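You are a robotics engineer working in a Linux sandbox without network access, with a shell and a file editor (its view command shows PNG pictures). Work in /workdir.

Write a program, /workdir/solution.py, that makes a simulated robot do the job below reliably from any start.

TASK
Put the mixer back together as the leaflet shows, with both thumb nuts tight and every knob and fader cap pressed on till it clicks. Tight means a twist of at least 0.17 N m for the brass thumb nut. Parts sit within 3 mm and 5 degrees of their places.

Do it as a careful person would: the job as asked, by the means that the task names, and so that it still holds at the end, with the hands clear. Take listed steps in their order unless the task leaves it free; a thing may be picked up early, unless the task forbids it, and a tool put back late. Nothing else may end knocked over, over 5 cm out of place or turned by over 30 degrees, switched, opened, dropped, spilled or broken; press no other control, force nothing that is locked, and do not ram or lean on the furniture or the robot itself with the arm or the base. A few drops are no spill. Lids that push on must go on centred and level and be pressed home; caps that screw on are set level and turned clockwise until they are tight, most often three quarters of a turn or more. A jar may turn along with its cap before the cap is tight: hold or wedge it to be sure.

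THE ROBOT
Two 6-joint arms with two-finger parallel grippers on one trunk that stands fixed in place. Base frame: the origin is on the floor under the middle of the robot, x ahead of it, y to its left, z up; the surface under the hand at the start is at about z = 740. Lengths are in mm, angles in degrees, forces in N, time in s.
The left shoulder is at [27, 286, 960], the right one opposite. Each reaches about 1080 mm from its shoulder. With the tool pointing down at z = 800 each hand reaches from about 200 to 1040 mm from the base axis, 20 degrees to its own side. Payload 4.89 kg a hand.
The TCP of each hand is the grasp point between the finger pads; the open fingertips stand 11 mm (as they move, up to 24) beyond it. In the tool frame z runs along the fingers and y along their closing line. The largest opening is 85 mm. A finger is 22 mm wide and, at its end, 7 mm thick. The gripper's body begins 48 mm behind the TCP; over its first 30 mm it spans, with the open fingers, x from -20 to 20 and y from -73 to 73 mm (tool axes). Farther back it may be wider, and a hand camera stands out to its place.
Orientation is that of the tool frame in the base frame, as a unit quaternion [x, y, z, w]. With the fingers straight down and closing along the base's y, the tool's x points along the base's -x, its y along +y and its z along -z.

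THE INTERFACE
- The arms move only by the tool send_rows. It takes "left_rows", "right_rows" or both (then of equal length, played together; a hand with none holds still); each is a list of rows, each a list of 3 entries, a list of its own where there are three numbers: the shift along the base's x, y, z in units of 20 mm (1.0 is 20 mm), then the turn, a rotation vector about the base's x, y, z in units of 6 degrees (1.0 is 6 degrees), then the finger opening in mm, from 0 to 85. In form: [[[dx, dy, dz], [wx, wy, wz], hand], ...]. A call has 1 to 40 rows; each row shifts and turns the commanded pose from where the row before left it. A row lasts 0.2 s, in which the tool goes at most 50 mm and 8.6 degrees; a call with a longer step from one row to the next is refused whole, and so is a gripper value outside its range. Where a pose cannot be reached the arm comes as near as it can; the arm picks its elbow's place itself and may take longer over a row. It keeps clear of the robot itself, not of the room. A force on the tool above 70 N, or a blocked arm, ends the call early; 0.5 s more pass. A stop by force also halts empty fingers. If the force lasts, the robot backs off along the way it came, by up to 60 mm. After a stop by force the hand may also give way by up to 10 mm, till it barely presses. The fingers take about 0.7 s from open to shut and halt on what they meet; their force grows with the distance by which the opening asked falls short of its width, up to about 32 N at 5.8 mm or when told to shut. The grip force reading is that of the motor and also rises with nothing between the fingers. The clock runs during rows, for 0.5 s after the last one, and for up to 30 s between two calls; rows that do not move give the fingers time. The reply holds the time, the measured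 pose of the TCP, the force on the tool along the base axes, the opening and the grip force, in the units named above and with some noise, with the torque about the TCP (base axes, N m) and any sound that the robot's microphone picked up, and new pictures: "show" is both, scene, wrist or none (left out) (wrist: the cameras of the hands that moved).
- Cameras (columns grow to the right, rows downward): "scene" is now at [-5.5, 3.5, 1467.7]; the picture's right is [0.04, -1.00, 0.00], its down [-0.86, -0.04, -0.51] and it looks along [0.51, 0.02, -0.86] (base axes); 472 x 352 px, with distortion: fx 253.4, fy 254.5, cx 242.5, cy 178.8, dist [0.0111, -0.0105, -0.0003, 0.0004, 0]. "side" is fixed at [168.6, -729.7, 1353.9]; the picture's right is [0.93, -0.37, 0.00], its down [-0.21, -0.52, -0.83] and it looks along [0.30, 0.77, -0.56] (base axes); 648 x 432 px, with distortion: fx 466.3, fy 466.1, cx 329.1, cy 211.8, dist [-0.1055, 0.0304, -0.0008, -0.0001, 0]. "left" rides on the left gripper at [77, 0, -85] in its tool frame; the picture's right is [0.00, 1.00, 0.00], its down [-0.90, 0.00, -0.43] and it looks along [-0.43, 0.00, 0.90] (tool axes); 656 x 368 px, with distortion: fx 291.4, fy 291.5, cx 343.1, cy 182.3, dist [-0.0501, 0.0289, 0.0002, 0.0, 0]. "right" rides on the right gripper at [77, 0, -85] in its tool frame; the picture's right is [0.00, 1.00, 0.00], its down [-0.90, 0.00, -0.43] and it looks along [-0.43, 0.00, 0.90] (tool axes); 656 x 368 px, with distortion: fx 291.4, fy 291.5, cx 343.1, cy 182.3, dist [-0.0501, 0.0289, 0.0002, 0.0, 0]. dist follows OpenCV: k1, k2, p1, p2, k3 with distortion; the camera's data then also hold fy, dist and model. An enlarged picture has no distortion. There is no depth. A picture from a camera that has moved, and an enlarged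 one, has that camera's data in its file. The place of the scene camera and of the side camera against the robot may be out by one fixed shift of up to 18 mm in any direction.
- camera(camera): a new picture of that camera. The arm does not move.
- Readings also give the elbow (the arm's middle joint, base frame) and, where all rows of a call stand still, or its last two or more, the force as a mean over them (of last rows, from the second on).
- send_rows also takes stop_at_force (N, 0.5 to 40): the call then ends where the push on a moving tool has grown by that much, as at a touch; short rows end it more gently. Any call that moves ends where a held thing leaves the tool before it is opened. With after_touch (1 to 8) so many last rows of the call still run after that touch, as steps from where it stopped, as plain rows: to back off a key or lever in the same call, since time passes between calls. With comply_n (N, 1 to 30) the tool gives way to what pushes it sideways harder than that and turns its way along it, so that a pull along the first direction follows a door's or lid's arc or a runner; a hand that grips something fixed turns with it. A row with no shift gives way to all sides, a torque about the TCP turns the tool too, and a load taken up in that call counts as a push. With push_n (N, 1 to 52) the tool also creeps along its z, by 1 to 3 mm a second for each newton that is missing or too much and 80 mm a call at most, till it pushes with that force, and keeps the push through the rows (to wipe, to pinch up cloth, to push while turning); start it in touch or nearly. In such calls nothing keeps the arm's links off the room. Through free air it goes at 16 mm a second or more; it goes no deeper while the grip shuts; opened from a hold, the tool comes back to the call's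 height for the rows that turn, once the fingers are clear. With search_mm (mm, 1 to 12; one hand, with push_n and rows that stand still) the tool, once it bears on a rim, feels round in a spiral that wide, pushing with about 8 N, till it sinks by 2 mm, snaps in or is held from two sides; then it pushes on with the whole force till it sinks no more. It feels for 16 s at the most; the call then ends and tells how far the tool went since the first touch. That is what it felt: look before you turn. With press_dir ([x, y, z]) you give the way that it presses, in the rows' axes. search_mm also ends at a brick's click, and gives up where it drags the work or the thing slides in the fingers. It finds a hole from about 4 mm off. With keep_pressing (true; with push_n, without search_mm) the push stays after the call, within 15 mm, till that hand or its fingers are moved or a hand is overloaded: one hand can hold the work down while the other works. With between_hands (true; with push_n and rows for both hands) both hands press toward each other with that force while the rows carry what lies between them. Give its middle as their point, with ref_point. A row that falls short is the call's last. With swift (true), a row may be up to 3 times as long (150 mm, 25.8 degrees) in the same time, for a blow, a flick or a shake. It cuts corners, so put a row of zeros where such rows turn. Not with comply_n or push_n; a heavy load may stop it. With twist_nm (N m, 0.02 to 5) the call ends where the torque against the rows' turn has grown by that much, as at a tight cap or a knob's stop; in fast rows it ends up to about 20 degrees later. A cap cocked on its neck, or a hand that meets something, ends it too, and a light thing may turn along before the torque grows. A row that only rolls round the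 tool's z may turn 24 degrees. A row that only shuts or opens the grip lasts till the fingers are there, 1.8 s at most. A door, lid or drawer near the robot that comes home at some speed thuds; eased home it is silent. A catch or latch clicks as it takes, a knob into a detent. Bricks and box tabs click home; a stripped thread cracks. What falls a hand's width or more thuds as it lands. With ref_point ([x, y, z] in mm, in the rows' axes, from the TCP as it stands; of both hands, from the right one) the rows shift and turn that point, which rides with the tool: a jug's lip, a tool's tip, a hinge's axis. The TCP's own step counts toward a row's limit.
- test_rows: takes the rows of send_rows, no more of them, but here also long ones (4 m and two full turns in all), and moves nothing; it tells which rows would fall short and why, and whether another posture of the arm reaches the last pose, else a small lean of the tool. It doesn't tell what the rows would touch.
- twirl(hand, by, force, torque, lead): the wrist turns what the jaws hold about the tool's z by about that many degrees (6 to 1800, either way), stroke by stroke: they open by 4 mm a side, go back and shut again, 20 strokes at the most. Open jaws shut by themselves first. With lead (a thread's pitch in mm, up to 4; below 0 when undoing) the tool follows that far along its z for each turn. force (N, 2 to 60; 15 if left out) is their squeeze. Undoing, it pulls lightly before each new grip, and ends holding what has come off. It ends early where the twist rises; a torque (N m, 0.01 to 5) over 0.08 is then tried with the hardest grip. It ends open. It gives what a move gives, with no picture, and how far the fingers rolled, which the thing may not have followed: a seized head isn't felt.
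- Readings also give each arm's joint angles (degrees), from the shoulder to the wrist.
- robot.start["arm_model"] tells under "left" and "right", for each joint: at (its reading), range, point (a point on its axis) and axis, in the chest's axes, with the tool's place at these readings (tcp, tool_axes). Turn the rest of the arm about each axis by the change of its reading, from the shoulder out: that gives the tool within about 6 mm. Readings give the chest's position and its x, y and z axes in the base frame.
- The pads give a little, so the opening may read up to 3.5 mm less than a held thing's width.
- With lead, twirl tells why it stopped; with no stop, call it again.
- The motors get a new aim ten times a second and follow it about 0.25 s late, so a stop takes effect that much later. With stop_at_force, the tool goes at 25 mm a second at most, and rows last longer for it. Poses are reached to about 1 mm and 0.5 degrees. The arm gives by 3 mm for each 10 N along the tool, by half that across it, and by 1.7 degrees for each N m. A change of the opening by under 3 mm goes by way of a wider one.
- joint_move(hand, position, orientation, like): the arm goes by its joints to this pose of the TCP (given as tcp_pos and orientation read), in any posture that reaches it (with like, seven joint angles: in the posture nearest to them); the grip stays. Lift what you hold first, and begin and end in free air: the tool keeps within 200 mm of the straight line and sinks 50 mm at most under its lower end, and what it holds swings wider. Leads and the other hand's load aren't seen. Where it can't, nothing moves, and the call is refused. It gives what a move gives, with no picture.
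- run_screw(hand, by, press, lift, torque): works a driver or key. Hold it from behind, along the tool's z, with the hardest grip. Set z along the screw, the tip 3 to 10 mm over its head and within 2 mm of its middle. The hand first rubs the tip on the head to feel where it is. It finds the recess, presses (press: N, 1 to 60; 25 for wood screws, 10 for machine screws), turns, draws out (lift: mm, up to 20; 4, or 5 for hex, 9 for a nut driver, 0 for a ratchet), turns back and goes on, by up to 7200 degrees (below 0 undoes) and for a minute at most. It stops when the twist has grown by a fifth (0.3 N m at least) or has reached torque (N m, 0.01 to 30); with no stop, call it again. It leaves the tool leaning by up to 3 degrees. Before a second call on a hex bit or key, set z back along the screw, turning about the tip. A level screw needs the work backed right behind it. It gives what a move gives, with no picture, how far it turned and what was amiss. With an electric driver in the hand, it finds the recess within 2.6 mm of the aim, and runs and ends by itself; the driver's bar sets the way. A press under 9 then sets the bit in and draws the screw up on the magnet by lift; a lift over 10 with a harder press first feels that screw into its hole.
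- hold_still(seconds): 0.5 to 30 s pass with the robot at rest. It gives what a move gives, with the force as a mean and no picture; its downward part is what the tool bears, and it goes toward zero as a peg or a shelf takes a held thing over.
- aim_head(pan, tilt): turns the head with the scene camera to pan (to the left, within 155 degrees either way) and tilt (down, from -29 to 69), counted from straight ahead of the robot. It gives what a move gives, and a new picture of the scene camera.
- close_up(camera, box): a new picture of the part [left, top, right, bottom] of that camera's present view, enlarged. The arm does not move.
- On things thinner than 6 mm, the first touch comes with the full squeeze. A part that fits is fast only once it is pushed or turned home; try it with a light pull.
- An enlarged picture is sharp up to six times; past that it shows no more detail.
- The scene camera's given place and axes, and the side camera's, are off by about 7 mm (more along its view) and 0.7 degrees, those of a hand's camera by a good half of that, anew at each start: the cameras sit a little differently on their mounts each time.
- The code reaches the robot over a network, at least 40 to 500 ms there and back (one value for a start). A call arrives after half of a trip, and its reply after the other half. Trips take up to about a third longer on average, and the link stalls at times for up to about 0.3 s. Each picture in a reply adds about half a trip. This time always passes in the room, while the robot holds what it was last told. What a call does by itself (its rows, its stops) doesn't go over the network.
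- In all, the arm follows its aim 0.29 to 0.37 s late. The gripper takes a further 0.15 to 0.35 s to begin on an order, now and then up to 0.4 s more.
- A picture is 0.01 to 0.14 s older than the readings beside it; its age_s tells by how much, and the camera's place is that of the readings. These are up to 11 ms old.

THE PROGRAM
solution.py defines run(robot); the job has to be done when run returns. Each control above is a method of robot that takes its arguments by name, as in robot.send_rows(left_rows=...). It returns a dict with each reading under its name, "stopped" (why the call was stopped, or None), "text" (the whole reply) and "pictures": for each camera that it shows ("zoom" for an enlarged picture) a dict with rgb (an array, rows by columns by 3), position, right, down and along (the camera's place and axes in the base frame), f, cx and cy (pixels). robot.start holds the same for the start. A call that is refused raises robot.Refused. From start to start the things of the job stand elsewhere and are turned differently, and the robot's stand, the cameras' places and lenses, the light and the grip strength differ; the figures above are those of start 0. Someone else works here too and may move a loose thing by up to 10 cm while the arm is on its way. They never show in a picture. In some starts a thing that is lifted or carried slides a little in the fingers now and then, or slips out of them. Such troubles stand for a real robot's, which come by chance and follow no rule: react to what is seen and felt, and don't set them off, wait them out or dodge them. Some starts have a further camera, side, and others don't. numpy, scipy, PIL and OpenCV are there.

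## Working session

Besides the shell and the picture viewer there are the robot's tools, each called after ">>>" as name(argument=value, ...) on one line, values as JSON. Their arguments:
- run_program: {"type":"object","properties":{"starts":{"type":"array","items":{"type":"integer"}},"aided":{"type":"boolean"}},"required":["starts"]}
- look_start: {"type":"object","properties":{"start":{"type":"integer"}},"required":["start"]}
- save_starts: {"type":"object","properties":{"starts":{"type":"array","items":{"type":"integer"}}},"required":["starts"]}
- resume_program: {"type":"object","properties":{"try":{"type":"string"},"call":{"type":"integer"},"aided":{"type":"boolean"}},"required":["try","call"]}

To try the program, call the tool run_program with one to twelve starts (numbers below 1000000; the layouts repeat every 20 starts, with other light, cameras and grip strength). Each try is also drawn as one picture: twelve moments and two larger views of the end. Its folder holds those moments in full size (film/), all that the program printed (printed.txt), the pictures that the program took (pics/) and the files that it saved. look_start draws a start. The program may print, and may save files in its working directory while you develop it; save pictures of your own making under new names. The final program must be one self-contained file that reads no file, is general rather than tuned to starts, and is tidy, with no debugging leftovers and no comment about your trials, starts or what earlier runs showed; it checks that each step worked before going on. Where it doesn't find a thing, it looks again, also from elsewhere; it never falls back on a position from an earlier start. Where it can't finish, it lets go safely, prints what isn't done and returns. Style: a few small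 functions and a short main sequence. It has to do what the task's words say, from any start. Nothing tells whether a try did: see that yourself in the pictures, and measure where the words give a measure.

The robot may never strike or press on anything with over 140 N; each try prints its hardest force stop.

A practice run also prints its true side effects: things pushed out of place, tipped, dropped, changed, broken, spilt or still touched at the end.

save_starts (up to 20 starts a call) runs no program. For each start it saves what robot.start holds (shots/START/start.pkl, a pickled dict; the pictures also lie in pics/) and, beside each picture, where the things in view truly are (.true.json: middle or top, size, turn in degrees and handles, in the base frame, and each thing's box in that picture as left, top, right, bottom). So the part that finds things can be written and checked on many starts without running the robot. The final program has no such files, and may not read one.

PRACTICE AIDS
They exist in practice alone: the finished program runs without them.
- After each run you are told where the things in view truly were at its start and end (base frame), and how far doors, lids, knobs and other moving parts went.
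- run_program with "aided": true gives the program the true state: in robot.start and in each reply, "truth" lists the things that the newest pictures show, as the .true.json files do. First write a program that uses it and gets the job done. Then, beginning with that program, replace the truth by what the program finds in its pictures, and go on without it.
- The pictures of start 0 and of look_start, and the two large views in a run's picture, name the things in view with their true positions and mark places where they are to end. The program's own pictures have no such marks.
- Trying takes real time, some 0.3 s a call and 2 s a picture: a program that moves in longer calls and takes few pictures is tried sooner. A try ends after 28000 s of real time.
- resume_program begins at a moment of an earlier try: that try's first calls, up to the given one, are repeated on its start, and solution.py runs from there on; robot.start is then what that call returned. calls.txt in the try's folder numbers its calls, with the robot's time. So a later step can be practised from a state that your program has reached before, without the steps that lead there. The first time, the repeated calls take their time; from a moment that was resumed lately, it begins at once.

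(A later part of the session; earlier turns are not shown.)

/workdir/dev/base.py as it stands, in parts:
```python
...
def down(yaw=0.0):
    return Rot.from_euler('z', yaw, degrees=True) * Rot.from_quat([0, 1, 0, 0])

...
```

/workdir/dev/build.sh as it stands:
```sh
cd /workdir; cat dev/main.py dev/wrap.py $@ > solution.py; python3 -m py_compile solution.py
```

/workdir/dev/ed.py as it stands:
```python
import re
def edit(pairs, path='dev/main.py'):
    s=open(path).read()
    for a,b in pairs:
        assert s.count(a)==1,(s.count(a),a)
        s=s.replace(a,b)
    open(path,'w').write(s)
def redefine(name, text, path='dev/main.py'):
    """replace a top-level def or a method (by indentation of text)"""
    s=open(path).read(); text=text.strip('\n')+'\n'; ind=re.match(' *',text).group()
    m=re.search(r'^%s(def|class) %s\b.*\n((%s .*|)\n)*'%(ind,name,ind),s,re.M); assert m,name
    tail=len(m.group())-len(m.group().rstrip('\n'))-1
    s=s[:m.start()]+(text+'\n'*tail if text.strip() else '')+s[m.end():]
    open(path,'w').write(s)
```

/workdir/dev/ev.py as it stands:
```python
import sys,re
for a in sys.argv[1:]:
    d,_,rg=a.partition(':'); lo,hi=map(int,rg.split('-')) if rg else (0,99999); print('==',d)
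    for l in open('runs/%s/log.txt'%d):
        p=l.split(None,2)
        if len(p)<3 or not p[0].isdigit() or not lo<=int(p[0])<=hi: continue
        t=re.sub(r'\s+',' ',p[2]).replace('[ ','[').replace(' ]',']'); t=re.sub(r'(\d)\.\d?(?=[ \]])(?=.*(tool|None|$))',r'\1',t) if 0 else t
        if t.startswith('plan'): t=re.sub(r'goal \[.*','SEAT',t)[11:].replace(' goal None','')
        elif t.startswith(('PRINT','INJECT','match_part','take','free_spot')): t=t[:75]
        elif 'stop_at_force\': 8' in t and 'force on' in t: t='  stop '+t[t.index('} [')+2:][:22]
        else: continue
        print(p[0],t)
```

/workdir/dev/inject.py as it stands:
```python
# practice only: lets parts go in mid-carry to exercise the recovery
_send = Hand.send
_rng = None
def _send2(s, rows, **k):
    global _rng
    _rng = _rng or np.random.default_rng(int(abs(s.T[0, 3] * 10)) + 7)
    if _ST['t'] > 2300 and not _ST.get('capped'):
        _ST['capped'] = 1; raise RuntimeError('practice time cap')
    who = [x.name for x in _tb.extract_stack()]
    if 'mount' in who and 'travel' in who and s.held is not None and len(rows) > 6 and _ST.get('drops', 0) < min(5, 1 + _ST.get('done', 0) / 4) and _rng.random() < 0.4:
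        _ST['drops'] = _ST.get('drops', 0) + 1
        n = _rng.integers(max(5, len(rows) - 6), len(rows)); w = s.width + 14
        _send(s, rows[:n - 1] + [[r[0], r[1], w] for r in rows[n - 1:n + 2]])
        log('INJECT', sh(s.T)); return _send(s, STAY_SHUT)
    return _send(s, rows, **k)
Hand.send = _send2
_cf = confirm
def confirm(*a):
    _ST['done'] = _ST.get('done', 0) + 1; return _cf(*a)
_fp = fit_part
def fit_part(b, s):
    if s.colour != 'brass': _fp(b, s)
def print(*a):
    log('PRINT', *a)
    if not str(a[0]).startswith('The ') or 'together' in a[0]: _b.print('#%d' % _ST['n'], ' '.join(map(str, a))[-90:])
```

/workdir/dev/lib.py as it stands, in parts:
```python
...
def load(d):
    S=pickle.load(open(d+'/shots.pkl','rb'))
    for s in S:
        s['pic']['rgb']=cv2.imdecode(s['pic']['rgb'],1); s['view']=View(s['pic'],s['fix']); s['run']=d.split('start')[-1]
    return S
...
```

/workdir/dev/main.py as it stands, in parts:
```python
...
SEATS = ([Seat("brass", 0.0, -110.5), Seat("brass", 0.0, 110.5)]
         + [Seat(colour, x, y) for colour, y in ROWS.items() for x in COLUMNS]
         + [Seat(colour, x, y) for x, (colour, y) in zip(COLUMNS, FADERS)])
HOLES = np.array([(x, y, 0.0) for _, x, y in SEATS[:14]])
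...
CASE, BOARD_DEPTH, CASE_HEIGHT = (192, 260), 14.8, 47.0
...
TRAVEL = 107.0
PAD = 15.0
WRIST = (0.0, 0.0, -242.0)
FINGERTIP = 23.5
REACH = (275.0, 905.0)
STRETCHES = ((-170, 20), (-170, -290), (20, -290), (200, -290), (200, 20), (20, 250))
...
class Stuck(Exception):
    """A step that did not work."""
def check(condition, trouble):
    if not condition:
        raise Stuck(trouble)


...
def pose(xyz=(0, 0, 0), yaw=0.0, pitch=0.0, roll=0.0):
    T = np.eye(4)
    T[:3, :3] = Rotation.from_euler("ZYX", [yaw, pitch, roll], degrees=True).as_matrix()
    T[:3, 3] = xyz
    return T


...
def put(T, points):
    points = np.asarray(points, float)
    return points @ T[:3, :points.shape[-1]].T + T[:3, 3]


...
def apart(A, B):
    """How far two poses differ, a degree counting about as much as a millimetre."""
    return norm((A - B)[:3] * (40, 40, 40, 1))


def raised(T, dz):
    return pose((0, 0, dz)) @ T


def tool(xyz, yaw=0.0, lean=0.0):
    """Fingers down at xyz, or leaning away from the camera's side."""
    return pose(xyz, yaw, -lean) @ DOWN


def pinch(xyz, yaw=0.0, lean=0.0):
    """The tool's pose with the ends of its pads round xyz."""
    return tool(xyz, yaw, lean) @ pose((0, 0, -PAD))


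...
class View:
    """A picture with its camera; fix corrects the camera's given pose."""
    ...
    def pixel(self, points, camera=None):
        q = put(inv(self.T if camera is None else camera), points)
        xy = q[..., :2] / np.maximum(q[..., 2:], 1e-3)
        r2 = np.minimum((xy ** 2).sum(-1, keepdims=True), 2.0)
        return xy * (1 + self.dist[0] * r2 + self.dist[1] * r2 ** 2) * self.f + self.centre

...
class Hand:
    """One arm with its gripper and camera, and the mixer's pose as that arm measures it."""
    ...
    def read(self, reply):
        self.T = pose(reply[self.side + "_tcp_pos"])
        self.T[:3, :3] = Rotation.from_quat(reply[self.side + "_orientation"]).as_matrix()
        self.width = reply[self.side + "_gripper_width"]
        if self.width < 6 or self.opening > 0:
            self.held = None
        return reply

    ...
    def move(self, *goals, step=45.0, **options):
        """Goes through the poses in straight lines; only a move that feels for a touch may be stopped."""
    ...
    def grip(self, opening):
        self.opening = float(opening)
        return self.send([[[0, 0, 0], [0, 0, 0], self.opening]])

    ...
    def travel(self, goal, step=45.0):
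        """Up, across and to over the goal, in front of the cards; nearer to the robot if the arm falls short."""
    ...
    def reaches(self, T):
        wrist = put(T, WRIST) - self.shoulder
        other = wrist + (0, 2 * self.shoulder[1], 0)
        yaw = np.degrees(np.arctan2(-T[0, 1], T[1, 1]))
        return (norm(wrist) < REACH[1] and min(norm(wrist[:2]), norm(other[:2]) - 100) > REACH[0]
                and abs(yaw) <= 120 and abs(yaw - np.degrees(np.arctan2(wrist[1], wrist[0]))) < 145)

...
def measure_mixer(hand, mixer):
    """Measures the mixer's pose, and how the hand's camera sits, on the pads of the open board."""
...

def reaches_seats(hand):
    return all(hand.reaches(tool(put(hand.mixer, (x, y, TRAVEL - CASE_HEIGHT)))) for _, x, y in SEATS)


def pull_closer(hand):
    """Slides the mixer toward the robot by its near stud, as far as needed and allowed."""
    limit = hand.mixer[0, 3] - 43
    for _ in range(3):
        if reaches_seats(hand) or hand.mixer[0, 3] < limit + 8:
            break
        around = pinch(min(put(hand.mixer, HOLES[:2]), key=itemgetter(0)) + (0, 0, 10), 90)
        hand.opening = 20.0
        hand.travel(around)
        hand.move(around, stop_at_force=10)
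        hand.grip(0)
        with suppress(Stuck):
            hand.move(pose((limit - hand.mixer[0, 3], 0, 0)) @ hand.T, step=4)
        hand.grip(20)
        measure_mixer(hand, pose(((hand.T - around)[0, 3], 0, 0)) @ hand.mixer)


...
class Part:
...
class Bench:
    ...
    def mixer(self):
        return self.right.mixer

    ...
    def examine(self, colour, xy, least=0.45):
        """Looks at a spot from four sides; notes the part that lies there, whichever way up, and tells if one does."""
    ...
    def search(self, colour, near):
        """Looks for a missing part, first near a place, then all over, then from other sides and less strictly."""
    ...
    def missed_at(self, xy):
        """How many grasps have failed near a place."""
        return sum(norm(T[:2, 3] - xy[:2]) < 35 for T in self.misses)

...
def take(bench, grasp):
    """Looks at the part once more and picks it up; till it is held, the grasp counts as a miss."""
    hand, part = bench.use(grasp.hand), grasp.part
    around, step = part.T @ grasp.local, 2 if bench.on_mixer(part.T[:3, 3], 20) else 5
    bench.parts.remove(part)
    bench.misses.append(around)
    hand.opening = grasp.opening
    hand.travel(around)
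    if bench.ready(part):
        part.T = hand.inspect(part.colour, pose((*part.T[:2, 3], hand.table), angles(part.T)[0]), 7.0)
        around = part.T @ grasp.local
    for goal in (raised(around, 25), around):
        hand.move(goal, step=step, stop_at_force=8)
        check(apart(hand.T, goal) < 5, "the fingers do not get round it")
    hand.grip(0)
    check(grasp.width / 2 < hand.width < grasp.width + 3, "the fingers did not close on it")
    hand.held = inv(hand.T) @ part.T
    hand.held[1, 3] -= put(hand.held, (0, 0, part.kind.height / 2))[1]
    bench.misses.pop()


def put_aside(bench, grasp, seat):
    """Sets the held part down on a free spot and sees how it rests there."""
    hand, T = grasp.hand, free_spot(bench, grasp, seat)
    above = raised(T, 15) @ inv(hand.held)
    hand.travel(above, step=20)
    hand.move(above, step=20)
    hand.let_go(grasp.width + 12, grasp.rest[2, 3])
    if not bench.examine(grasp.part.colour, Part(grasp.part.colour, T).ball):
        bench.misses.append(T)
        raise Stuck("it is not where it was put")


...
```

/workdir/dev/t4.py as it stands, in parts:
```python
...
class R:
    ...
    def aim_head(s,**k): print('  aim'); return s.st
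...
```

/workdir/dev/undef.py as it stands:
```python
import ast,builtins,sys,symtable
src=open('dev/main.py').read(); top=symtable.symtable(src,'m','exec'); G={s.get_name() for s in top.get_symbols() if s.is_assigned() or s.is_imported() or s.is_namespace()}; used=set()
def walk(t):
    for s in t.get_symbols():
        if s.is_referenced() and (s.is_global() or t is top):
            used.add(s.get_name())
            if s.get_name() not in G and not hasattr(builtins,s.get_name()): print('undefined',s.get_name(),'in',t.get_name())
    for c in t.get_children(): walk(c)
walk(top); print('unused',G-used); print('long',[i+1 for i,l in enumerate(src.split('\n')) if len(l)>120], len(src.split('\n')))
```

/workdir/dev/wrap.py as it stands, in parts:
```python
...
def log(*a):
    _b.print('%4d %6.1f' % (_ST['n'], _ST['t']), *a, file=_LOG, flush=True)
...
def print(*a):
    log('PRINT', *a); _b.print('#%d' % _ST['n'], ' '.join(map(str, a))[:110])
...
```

```bash
cd /workdir; awk '$1>=147 && $1<=152' runs/023_start63/log.txt | cut -c1-220; awk '$1>=441 && $1<=447' runs/023_start63/log.txt | cut -c1-220; sed -n '149,152p;442,447p' runs/023_start63/calls.txt | cut -c1-300;  awk '$1>=175 && $1<=181' runs/023_start67/log.txt | cut -c1-220
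```

```text
 148  494.6 match_part [1061.5 -135.2  739.6][24.  0.  0.] 
 148  494.6 plan Grasp right brass at [1061.5 -135.2  739.6][24.  0.  0.] tool [ -6. -35.   0.] w24/36 room 8.0 goal None 
 150  503.2 measure [1061.9 -135.6  739.6][24.  0.  0.] brass off [ 0.3 -0.6  0. ][0. 0. 0.]
 151  507.0     ['take', 'move'] {'stop_at_force': 8} [1047.3, -134.6, 797.7] F [-0.7, -0.9, 0.8] w 36.1  
 151  507.0 PRINT The brass thumb nut at (0, 110.5): the fingers do not get round it
 441 1094.4 match_part [1001.6  -74.8  739.6][18.  0.  0.] 
 441 1094.4 PRINT The brass thumb nut at (0, 110.5): it does not go on
 441 1094.4 plan Grasp left red at [ 780.2 -106.1  739.6][-153.6    0.     0. ] tool [-27.6  -0.    0. ] w17/29 room 8.0 goal [872.4 172.4 787. ][-91.9   0.   -0. ] 
 445 1111.2 measure [ 782.5 -105.8  740. ][-153.5    0.     0. ] red off [-2.2  0.7  0. ][0.1 0.  0. ]
 446 1115.1     ['take', 'move'] {'stop_at_force': 8} [780.3, -104.0, 797.3] F [0.5, 0.3, -0.3] w 28.7  
 446 1115.1 PRINT The red knob at (-57, 76.5): the fingers do not get round it
149 503.2 s send_rows
150 503.6 s close_up
151 507.0 s send_rows
152 508.3 s send_rows
442 1101.3 s send_rows
443 1105.3 s send_rows
444 1111.2 s send_rows
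445 1111.7 s close_up
446 1115.1 s send_rows
447 1116.4 s send_rows
 177  689.0 measure [517.6 217.7 786.5][-91.1   0.   -0. ] blue off [ 0.2  0.2 -0. ][-1.2  0.   0. ]
 177  689.0 fit_part None =========== Seat(colour='blue', x=-57.0, y=43.5)
 177  689.0 plan Grasp right blue at [ 523.2 -198.8  739.5][-109.1    0.     0. ] tool [-13.1  -0.   -0. ] w17/29 room 8.0 goal [517.5 179.8 786.5][-89.9   0.   -0. ] 
 179  693.6 measure [ 523.  -198.9  739.5][-107.9    0.     0. ] blue off [ 0.2 -0.1  0. ][1.1 0.  0. ]
 180  697.4     ['take', 'move'] {'stop_at_force': 8} [519.2, -196.1, 790.5] F [0.2, -0.2, 0.5] w 28.5  
 180  697.4 PRINT The blue knob at (-19, 43.5): the fingers do not get round it
```

```bash
cd /workdir; cat > dev/t25.py <<'E'
import pickle,glob,sys,numpy as np
sys.path.insert(0,'dev')
import main as M
np.set_printoptions(suppress=True,precision=1,linewidth=160)
D={}
for d in sorted(glob.glob('runs/023_start*')):
    for s in pickle.load(open(d+'/shots.pkl','rb')):
        p=s['pic']; e=np.array(p['position'])-(s['T']@M.CAMERA)[:3,3]
        D.setdefault(s['tag'],[]).append(np.linalg.norm(e))
        if np.linalg.norm(e)>2.5 and 'take' in s['tag']: print(d,s['n'],s['tag'],e)
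for k,v in D.items(): print(k,len(v),np.percentile(v,[50,90,99,100]))
E
python3 dev/t25.py | tail -40
```

```text
measure_mixer/look_from 100 [1.4 2.  2.2 2.2]
spot_plate/look_from 13 [1.5 1.8 2.1 2.2]
take_plate/see_plate 13 [1.7 2.  2.3 2.3]
lay_plate/see_plate 24 [1.6 1.9 2.2 2.2]
scan/look_from 94 [1.1 1.4 1.5 1.6]
fetch/take 296 [1.3 1.9 2.2 2.5]
fetch/mount 219 [1.2 1.5 2.  2.2]
confirm/reseen 456 [1.2 1.8 2.2 2.4]
confirm/turn_straight 17 [1.1 1.8 2.  2. ]
examine/look_from 396 [1.1 1.4 1.6 1.7]
```

```bash
cd /workdir; cat > dev/t26.py <<'E'
import re,glob,numpy as np
np.set_printoptions(suppress=True,precision=1,linewidth=160)
E1,E2=[],[]
for d in sorted(glob.glob('runs/023_start*')):
    L=open(d+'/log.txt').read().split('\n')
    for i,l in enumerate(L):
        if "['take', 'move']" in l and ' measure [' in L[i-1] and 'SEAT' or 0:
            if 'goal None' in L[i-2]: continue
            p=np.array(re.search(r'measure \[(.*?)\]',L[i-1]).group(1).split(),float)
            g=lambda l: np.array(re.search(r'\} \[(.*?)\]',l).group(1).split(','),float)
            e=g(l)-p-(0,0,53); E1.append(e)
            e2=g(L[i+1])-p-(0,0,28) if "['take', 'move']" in L[i+1] else None
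            if e2 is not None: E2.append(e2)
            if np.linalg.norm(e)>2.8: print(d[-7:],l[:5],L[i-2].split()[4],p,e,e2)
for E in (E1,E2): print(len(E),np.mean(E,0),np.percentile(np.linalg.norm(E,axis=1),[50,90,97,100]))
E
python3 dev/t26.py
```

```text
start56  124  right [424.  -52.5 739.7] [ 1.8  1.3 -2.7] [-0.7 -0.3 -0.8]
start56  178  right [ 425.2 -155.3  739.7] [3.1 0.5 0.8] [-0.8 -0.8  0.4]
start57  134  right [ 632.8 -143.8  739.4] [-1.7 -2.3  0.5] [ 1.5  0.  -0.1]
start58  199  right [ 305.1 -153.9  739.8] [-0.7 -1.8 -2.5] [-0.4 -0.8  0.5]
start58  432  right [ 378.6 -287.3  739.8] [1.2 2.2 2.5] [-0.3  0.4 -1. ]
start59   71  right [ 409.2 -163.4  739.6] [ 1.1  2.5 -1. ] [ 0.3 -2.2  0.9]
start59  122  right [ 286.4 -171.8  739.6] [2.7 1.1 2.2] [-1.3  0.1 -0.8]
start60   79  right [ 677.  -229.2  739.7] [-0.1 -2.8 -0.3] [ 0.  -0.5  0.1]
start60  231  right [ 624.5 -146.5  739.7] [-0.5 -3.   1.3] [-0.3 -0.1  0. ]
start63  446  left [ 782.5 -105.8  740. ] [-2.2  1.8  4.3] None
start63  574  left [802.1 -69.3 740. ] [-0.6  2.8  1.7] [ 0.1 -1.7 -0.9]
start63  809  left [802.4 -68.7 740. ] [ 0.  -0.9 -3.8] [0.8 0.  0.5]
start63  846  left [819.4 -58.4 740. ] [-0.6  2.3 -2.3] [ 1.4 -0.6  0.6]
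start63  934  right [ 726.1 -100.3  739.6] [1.2 0.5 3.4] [ 1.2 -0.3 -0.1]
start63  948  right [ 844.6 -167.4  739.6] [0.7 2.7 0.5] [-0.1  0.2 -0.9]
start65  256  right [279.8 -16.6 739.3] [ 2.9  2.1 -2.6] [-0.4 -0.6  0.6]
start65  286  right [297.6  70.3 739.3] [2.4 1.6 0.6] [-0.1 -1.5 -0.1]
start65  327  right [ 545.2 -170.5  739.3] [-1.5  1.6 -3.3] [-0.2  0.1  0.9]
start65  340  right [417.4  -5.9 739.3] [-1.7 -2.4  1.3] [-1.2  1.7 -0.7]
start65  354  left [279.8 124.  739.4] [ 3.5 -2.4  1.1] [-0.6  0.1  1.3]
start65  369  right [350.7 -82.9 739.3] [ 0.5  4.1 -0.5] [-1.4 -0.4  1. ]
start66  145  right [ 467.1 -126.9  740. ] [ 0.8  2.2 -1.8] [ 1.5 -0.2  0.9]
start67   74  right [376.2 -53.8 739.5] [2.8 2.1 0. ] [-1.5  1.  -0.1]
start67   93  right [481.4 -83.9 739.5] [1.8 2.7 1.1] [ 0.4 -1.1  0.3]
start67  126  right [626.6 -26.1 739.5] [-0.8  3.7  1.3] [ 0.5 -0.1  1.3]
start67  151  right [ 487.3 -126.2  739.5] [-3.6 -1.2 -0.4] [ 0.4 -1.1 -0.4]
start67  165  right [381.6  -6.7 739.5] [-0.2 -4.  -1.9] [0.6 1.7 0.7]
start67  180  right [ 523.  -198.9  739.5] [-3.8  2.8 -2. ] None
start67  253  right [311.9  64.4 739.5] [-0.2  1.  -3.4] [-0.3  0.8  0.3]
start67  296  left [290.4 176.5 739.5] [ 3.2  1.5 -1. ] [ 0.1 -1.1  0.8]
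start67  313  right [ 351.4 -103.6  739.5] [ 0.5  2.9 -1.4] [-0.5 -0.1 -0.7]
start67  336  right [714.8 -40.5 739.5] [-1.9 -0.1  2.9] [ 0.5 -0.6 -2.7]
228 [ 0.1  0.2 -0. ] [1.6 3.2 4.  5.2]
226 [-0.   0.   0.1] [0.9 1.7 2.1 2.8]
```

```bash
cd /workdir; python3 - <<'E'
import sys; sys.path.insert(0,'dev')
from ed import *
edit([
('''WRIST = (0.0, 0.0, -242.0)
''','''WRIST, WRIST_LINK = (0.0, 0.0, -242.0), 100.0
'''),
('REACH = (275.0, 905.0)','REACH = (275.0, 817.0)'),
('''        yaw = np.degrees(np.arctan2(-T[0, 1], T[1, 1]))
        return (norm(wrist) < REACH[1] and min(norm(wrist[:2]), norm(other[:2]) - 100) > REACH[0]
''','''        inward = np.cross((-wrist[1], wrist[0], 0), T[:3, 2])
        yaw = np.degrees(np.arctan2(-T[0, 1], T[1, 1]))
        return (norm(wrist + WRIST_LINK * inward / norm(inward)) < REACH[1]
                and min(norm(wrist[:2]), norm(other[:2]) - 100) > REACH[0]
'''),
('''    for goal in (raised(around, 25), around):
        hand.move(goal, step=step, stop_at_force=8)
        check(apart(hand.T, goal) < 5, "the fingers do not get round it")
''','''    for goal, slack in ((raised(around, 25), 9), (around, 5)):
        hand.move(goal, step=step, stop_at_force=8)
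        check(apart(hand.T, goal) < slack, "the fingers do not get round it")
'''),
('''    if not bench.examine(grasp.part.colour, Part(grasp.part.colour, T).ball):
        bench.misses.append(T)
        raise Stuck("it is not where it was put")
''','''    bench.misses.append(T)
    check(bench.examine(grasp.part.colour, Part(grasp.part.colour, T).ball), "it is not where it was put")
'''),
('"""How many grasps have failed near a place."""','"""How often, near a place, a grasp has failed or a part had to be put down."""'),
])
redefine('reaches_seats','''
def shortfall(hand):
    """How much nearer the mixer has to come for the hand to reach all its seats."""
    seats = put(hand.mixer, [(x, y, TRAVEL - CASE_HEIGHT) for _, x, y in SEATS]) + (5, 0, 0)
    return next((d for d in range(0, 150, 2) if all(hand.reaches(tool(seat - (d, 0, 0))) for seat in seats)), 0)
''')
redefine('pull_closer','''
def pull_closer(hand):
    """Slides the mixer toward the robot by its near stud, if it stands out of reach."""
    for _ in range(3):
        if not shortfall(hand):
            break
        around = pinch(min(put(hand.mixer, HOLES[:2]), key=itemgetter(0)) + (0, 0, 10), 90)
        hand.opening = 20.0
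        hand.travel(around)
        hand.move(around, stop_at_force=10)
        hand.grip(0)
        with suppress(Stuck):
            hand.move(pose((-shortfall(hand) - 12, 0, 0)) @ hand.T, step=4)
        hand.grip(20)
        measure_mixer(hand, pose(((hand.T - around)[0, 3], 0, 0)) @ hand.mixer)
''')
E
python3 dev/undef.py; cat > dev/t27.py <<'E'
import sys,pickle,numpy as np
sys.path.insert(0,'dev')
import main as M
class R: start=pickle.load(open('shots/3/start.pkl','rb'))
h=M.Hand(R,'left')
for x in (700,780,794,800,832,870,900):
    h.mixer=M.pose((x,117,787),-92); print(x,M.shortfall(h))
E
python3 dev/t27.py; for s in 58 59 61 64 60; do python3 dev/ev.py 023_start$s | grep -B3 -A3 "PRINT The [bgwr]" | cut -c1-150 | head -24; done
```

```text
unused {'_', 'run'}
long [] 1199
700 0
780 0
794 0
800 4
832 36
870 74
900 104
== 023_start58
70 right brass at [608.9 -370.8 739.8][0. 0. 0.] tool [6. -0. 0.] w24/36 room 8.0 SEAT
75 take None w 25.6 held [-0.1 0. 27.7][6. 0. -0.2] 
76 PRINT The brass thumb nut at (0, -110.5): it has slipped out of the fingers
93 match_part [548.8 -278.9 751.8][144. 90. 0.] 
93 right brass at [548.8 -278.9 751.8][144. 90. 0.] tool [-111. -0. 0.] w18/30 room 8.0 
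97 take None w 13.9 held [-1.9 6.8 15.4][23.2 -89.4 81.8] 
--
356 take None w 17.4 held [0.2 0. 27.5][65.9 0. 0.] 
364 right green at [638.3 15. 739.8][129.6 0. 0.] tool [-20.4 -0. -0.] w17/29 room 1.5 SEAT
369 take None w 17.3 held [0.3 -0. 28.5][-150.1 0.1 -0.1] 
371 PRINT The green knob at (57, 10.5): it has slid in the fingers 
371 free_spot [591.3 -178.9 739.8][129.6 0. 0.] 
387 match_part [591.3 -177.3 739.8][132. 0. 0.] 
387 right green at [591.3 -177.3 739.8][132. 0. 0.] tool [-108. -0. 0.] w17/29 room 8.0 SEAT
244 take None w 16.8 held [-1. -0. 27.8][96.2 0. -0.3] 
272 right green at [359.3 -88.4 739.6][94.5 0. 0.] tool [-85.5 -0. 0.] w17/29 room 8.0 SEAT
277 take None w 16.7 held [0.6 0. 29.1][-179.6 0.3 0.3] 
279 PRINT The green knob at (57, 10.5): it has slid in the fingers 
279 free_spot [372.1 -122.8 739.6][94.5 0. 0.] 
295 match_part [371.7 -122.8 739.6][96. 0. 0.] 
295 right green at [371.7 -122.8 739.6][96. 0. 0.] tool [-84. -0. 0.] w17/29 room 8.0 SEAT
300 take None w 16.8 held [0.3 0. 26.4][179.5 0.1 0.1] 
302 PRINT The green knob at (57, 10.5): it has slid in the fingers 
302 free_spot [372.1 -122.8 739.6][96. 0. 0.] 
318 match_part [371.7 -121.2 739.6][96. 0. 0.] 
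318 right green at [371.7 -121.2 739.6][96. 0. 0.] tool [-90. -0. 0.] w17/29 room 8.0 SEAT
192 take None w 17.6 held [0.1 -0. 27.8][114.3 -0.3 0.3] 
199 left blue at [269.8 192.9 739.2][15.4 0. 0.] tool [69.4 -0. 0.] w17/29 room 8.0 SEAT
204 take None w 16.9 held [0. 0. 28.6][53.9 0.1 0.] 
206 PRINT The blue knob at (57, 43.5): it has slid in the fingers 
206 free_spot [269.8 192.9 740.][15.4 0. 0.] 
224 match_part [269.4 191.7 739.2][18. 0. 0.] 
224 left blue at [269.4 191.7 739.2][18. 0. 0.] tool [24. -0. 0.] w17/29 room 8.0 SEAT
--
289 right green at [642.8 111.6 739.2][153.9 0. 0.] tool [-14.1 0. 0.] w17/29 room 8.0 SEAT
294 take None w 17.0 held [-0.5 0.1 27.8][-167.9 -0.1 0.4] 
302 right white at [483.3 -7.1 739.2][104.1 0. 0.] tool [14.1 0. 0.] w13/25 room 8.0 SEAT
307 PRINT The white fader cap at (-57, -65): the fingers did not close on it 
324 match_part None 
336 match_part None 
348 match_part [493.4 -72.7 739.2][96. 0. 0.] 
139 left red at [255.5 175.8 739.9][-82. 0. 0.] tool [2. 0. 0.] w17/29 room 8.0 SEAT
146 take None w 16.9 held [0.2 0. 28.4][84.1 0. 0.3] 
153 right blue at [226.6 32.5 739.9][-84.4 0. 0.] tool [-0.4 -0. -0.] w17/29 room 8.0 SEAT
160 PRINT The blue knob at (-57, 43.5): the fingers did not close on it 
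177 match_part [230.6 109.9 739.9][-90. 0. 0.] 
177 right blue at [384.6 -61.2 739.9][173.7 0. 0.] tool [-78.3 -0. 0.] w17/29 room 8.0 SEAT
182 take None w 17.9 held [-0.9 0. 28.1][107.8 -0. 0.2] 
```

```bash
cd /workdir; ls runs/023_start56 runs/023_start56/film; ls runs/023_start56/pics | tail -3; ls runs/023_start56/pics | wc -l; python3 -c "
from PIL import Image; import glob
for f in sorted(glob.glob('runs/023_start56/film/*'))[-3:]+['runs/023_start56/film.png']: print(f, Image.open(f).size)"; ls dev
```

```text
runs/023_start56:
calls.txt
film
film.png
log.txt
pics
printed.txt
shots.pkl
solution.py

runs/023_start56/film:
00_0s.png
01_19s.png
02_37s.png
03_69s.png
04_97s.png
05_124s.png
06_157s.png
07_338s.png
08_541s.png
09_665s.png
10_780s.png
11_934s.png
406_zoom.png
408_zoom.json
408_zoom.png
190
runs/023_start56/film/09_665s.png (640, 400)
runs/023_start56/film/10_780s.png (640, 400)
runs/023_start56/film/11_934s.png (640, 400)
runs/023_start56/film.png (1280, 1000)
_p.py
_x.py
ba1.py
ba2.py
base.py
build.sh
core.py
ctx1.py
e1.py
e2.py
ed.py
ev.py
geo1.py
geo2.py
inject.py
layouts.json
lib.py
main.py
main_011.py
main_015.py
main_017.py
main_022.py
mont.py
res.py
sheet.py
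study.py
sum.py
t1.py
t10.py
t11.py
t12.py
t13.py
t14.py
t15.py
t16.py
t17.py
t18.py
t19.py
t2.py
t20.py
t21.py
t22.py
t23.py
t24.py
t25.py
t26.py
t27.py
t3.py
t4.py
t5.py
t6.py
t7.py
t8.py
t9.py
undef.py
wrap.py
x1.py
x2.py
```

```bash
cd /workdir; cat > dev/ends.py <<'E'
import sys,glob,re
from PIL import Image,ImageDraw
ds=sorted(glob.glob('runs/%s_start*'%sys.argv[1]),key=lambda d:int(d.split('start')[1]))
W,H=4*110+10,110
im=Image.new('RGB',(W*3,(H+4)*((len(ds)+2)//3)),'white')
for k,d in enumerate(ds):
    fs=sorted(glob.glob(d+'/pics/*_zoom.png'),key=lambda f:int(re.search(r'(\d+)_zoom',f).group(1)))[-4:]
    for i,f in enumerate(fs): im.paste(Image.open(f).resize((110,110)),((k%3)*W+i*110,(k//3)*(H+4)))
    ImageDraw.Draw(im).text(((k%3)*W+2,(k//3)*(H+4)+2),d.split('start')[1],fill='yellow')
im.save('pics/a.png')
E
python3 dev/ends.py 023
```

```text
(no output)
```

View /workdir/pics/a.png

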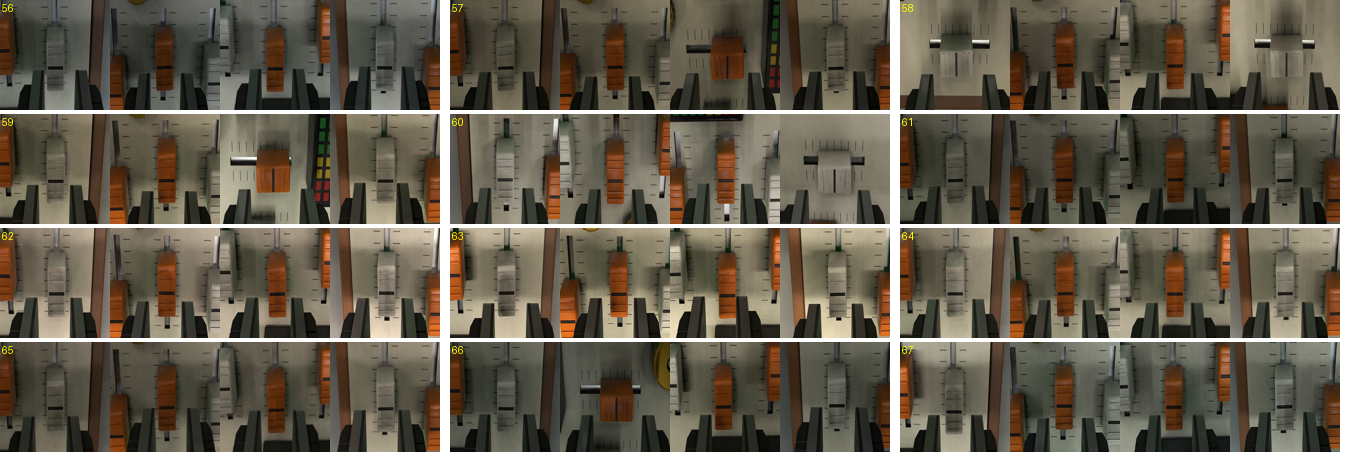

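View /workdir/runs/023_start65/film.png

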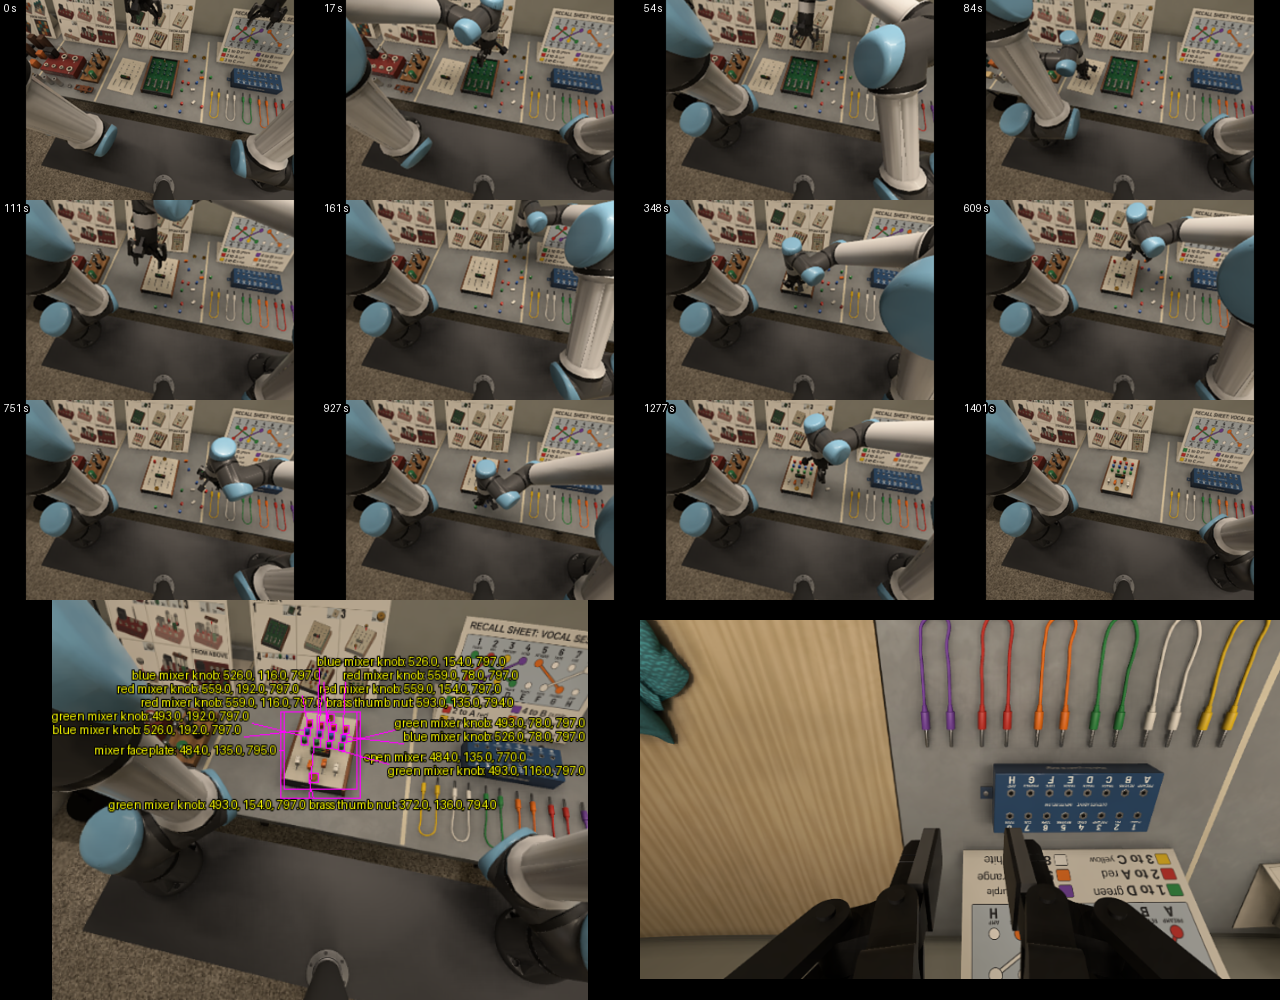

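```bash
cd /workdir; head -c 600 dev/sheet.py; echo; head -c 300 dev/layouts.json; echo; ls pics | head -60 | tr '\n' ' '; ls runs | cut -c1-3 | uniq -c | tr '\n' ' '
```

```text
import sys, pickle, cv2, numpy as np, glob
# usage: sheet.py out cols scale tag index runs...
out, cols, sc, tag, idx = sys.argv[1], int(sys.argv[2]), float(sys.argv[3]), sys.argv[4], sys.argv[5]
ims=[]
for d in sys.argv[6:]:
    S=[s for s in pickle.load(open(d+'/shots.pkl','rb')) if tag in s['tag']]
    for s in (S if idx=='all' else S[int(idx):int(idx)+1]):
        im=cv2.resize(s['pic']['rgb'][...,::-1],None,fx=sc,fy=sc,interpolation=cv2.INTER_CUBIC if sc>1 else cv2.INTER_AREA)
        cv2.putText(im,d.split('start')[-1],(4,16),0,0.6,(0,255,255),1); ims.append(im)
H=max(i.shape[0] for i in
{"0": [{"name": "open mixer", "centre": [424.0, 18.0, 770.0], "size": [192.0, 260.0, 60.0], "yaw": 179.0, "tilt": 0, "foot_top_z": [740.0, 800.0], "box": [102, -13, 330, 95]}, {"name": "mixer faceplate", "centre": [450.0, 265.0, 751.0], "size": [170.0, 256.0, 23.0], "yaw": -85.0, "tilt": 0, "foot_to
a.png b.png c.png d.png scenes0.png scenes1.png scenes2.png scenes3.png scenes4.png       1 002       1 003       1 004       1 005      12 006       1 007       1 008       1 009       1 010       4 011       1 012       1 013      12 014      12 015       1 016      12 017       1 018       1 019       1 020      12 021       1 022      12 023       1 024 
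```

```bash
cd /workdir; python3 - <<'E'
s=open('dev/inject.py').read()
s=s.replace("if s.colour != 'brass': _fp(b, s)","if s.colour != 'brass' or b.mixer[0, 3] > 700: _fp(b, s)")
s+='''_sm = spot_mixer
def spot_mixer(robot):
    T = _sm(robot); p = T[:3, 3] + (300, 0, 60)
    v = View(robot.aim_head(pan=float(np.degrees(np.arctan2(p[1], p[0]))), tilt=40)['pictures']['scene'])
    u = v.pixel(p); z = robot.r.close_up(camera='scene', box=[int(u[0] - 55), int(u[1] - 45), int(u[0] + 55), int(u[1] + 40)])
    cv2.imwrite('leaflet.png', z['pictures']['zoom']['rgb'][..., ::-1]); return T
'''
open('dev/inject.py','w').write(s)
E
sh dev/build.sh dev/inject.py
```

```text
(no output)
```

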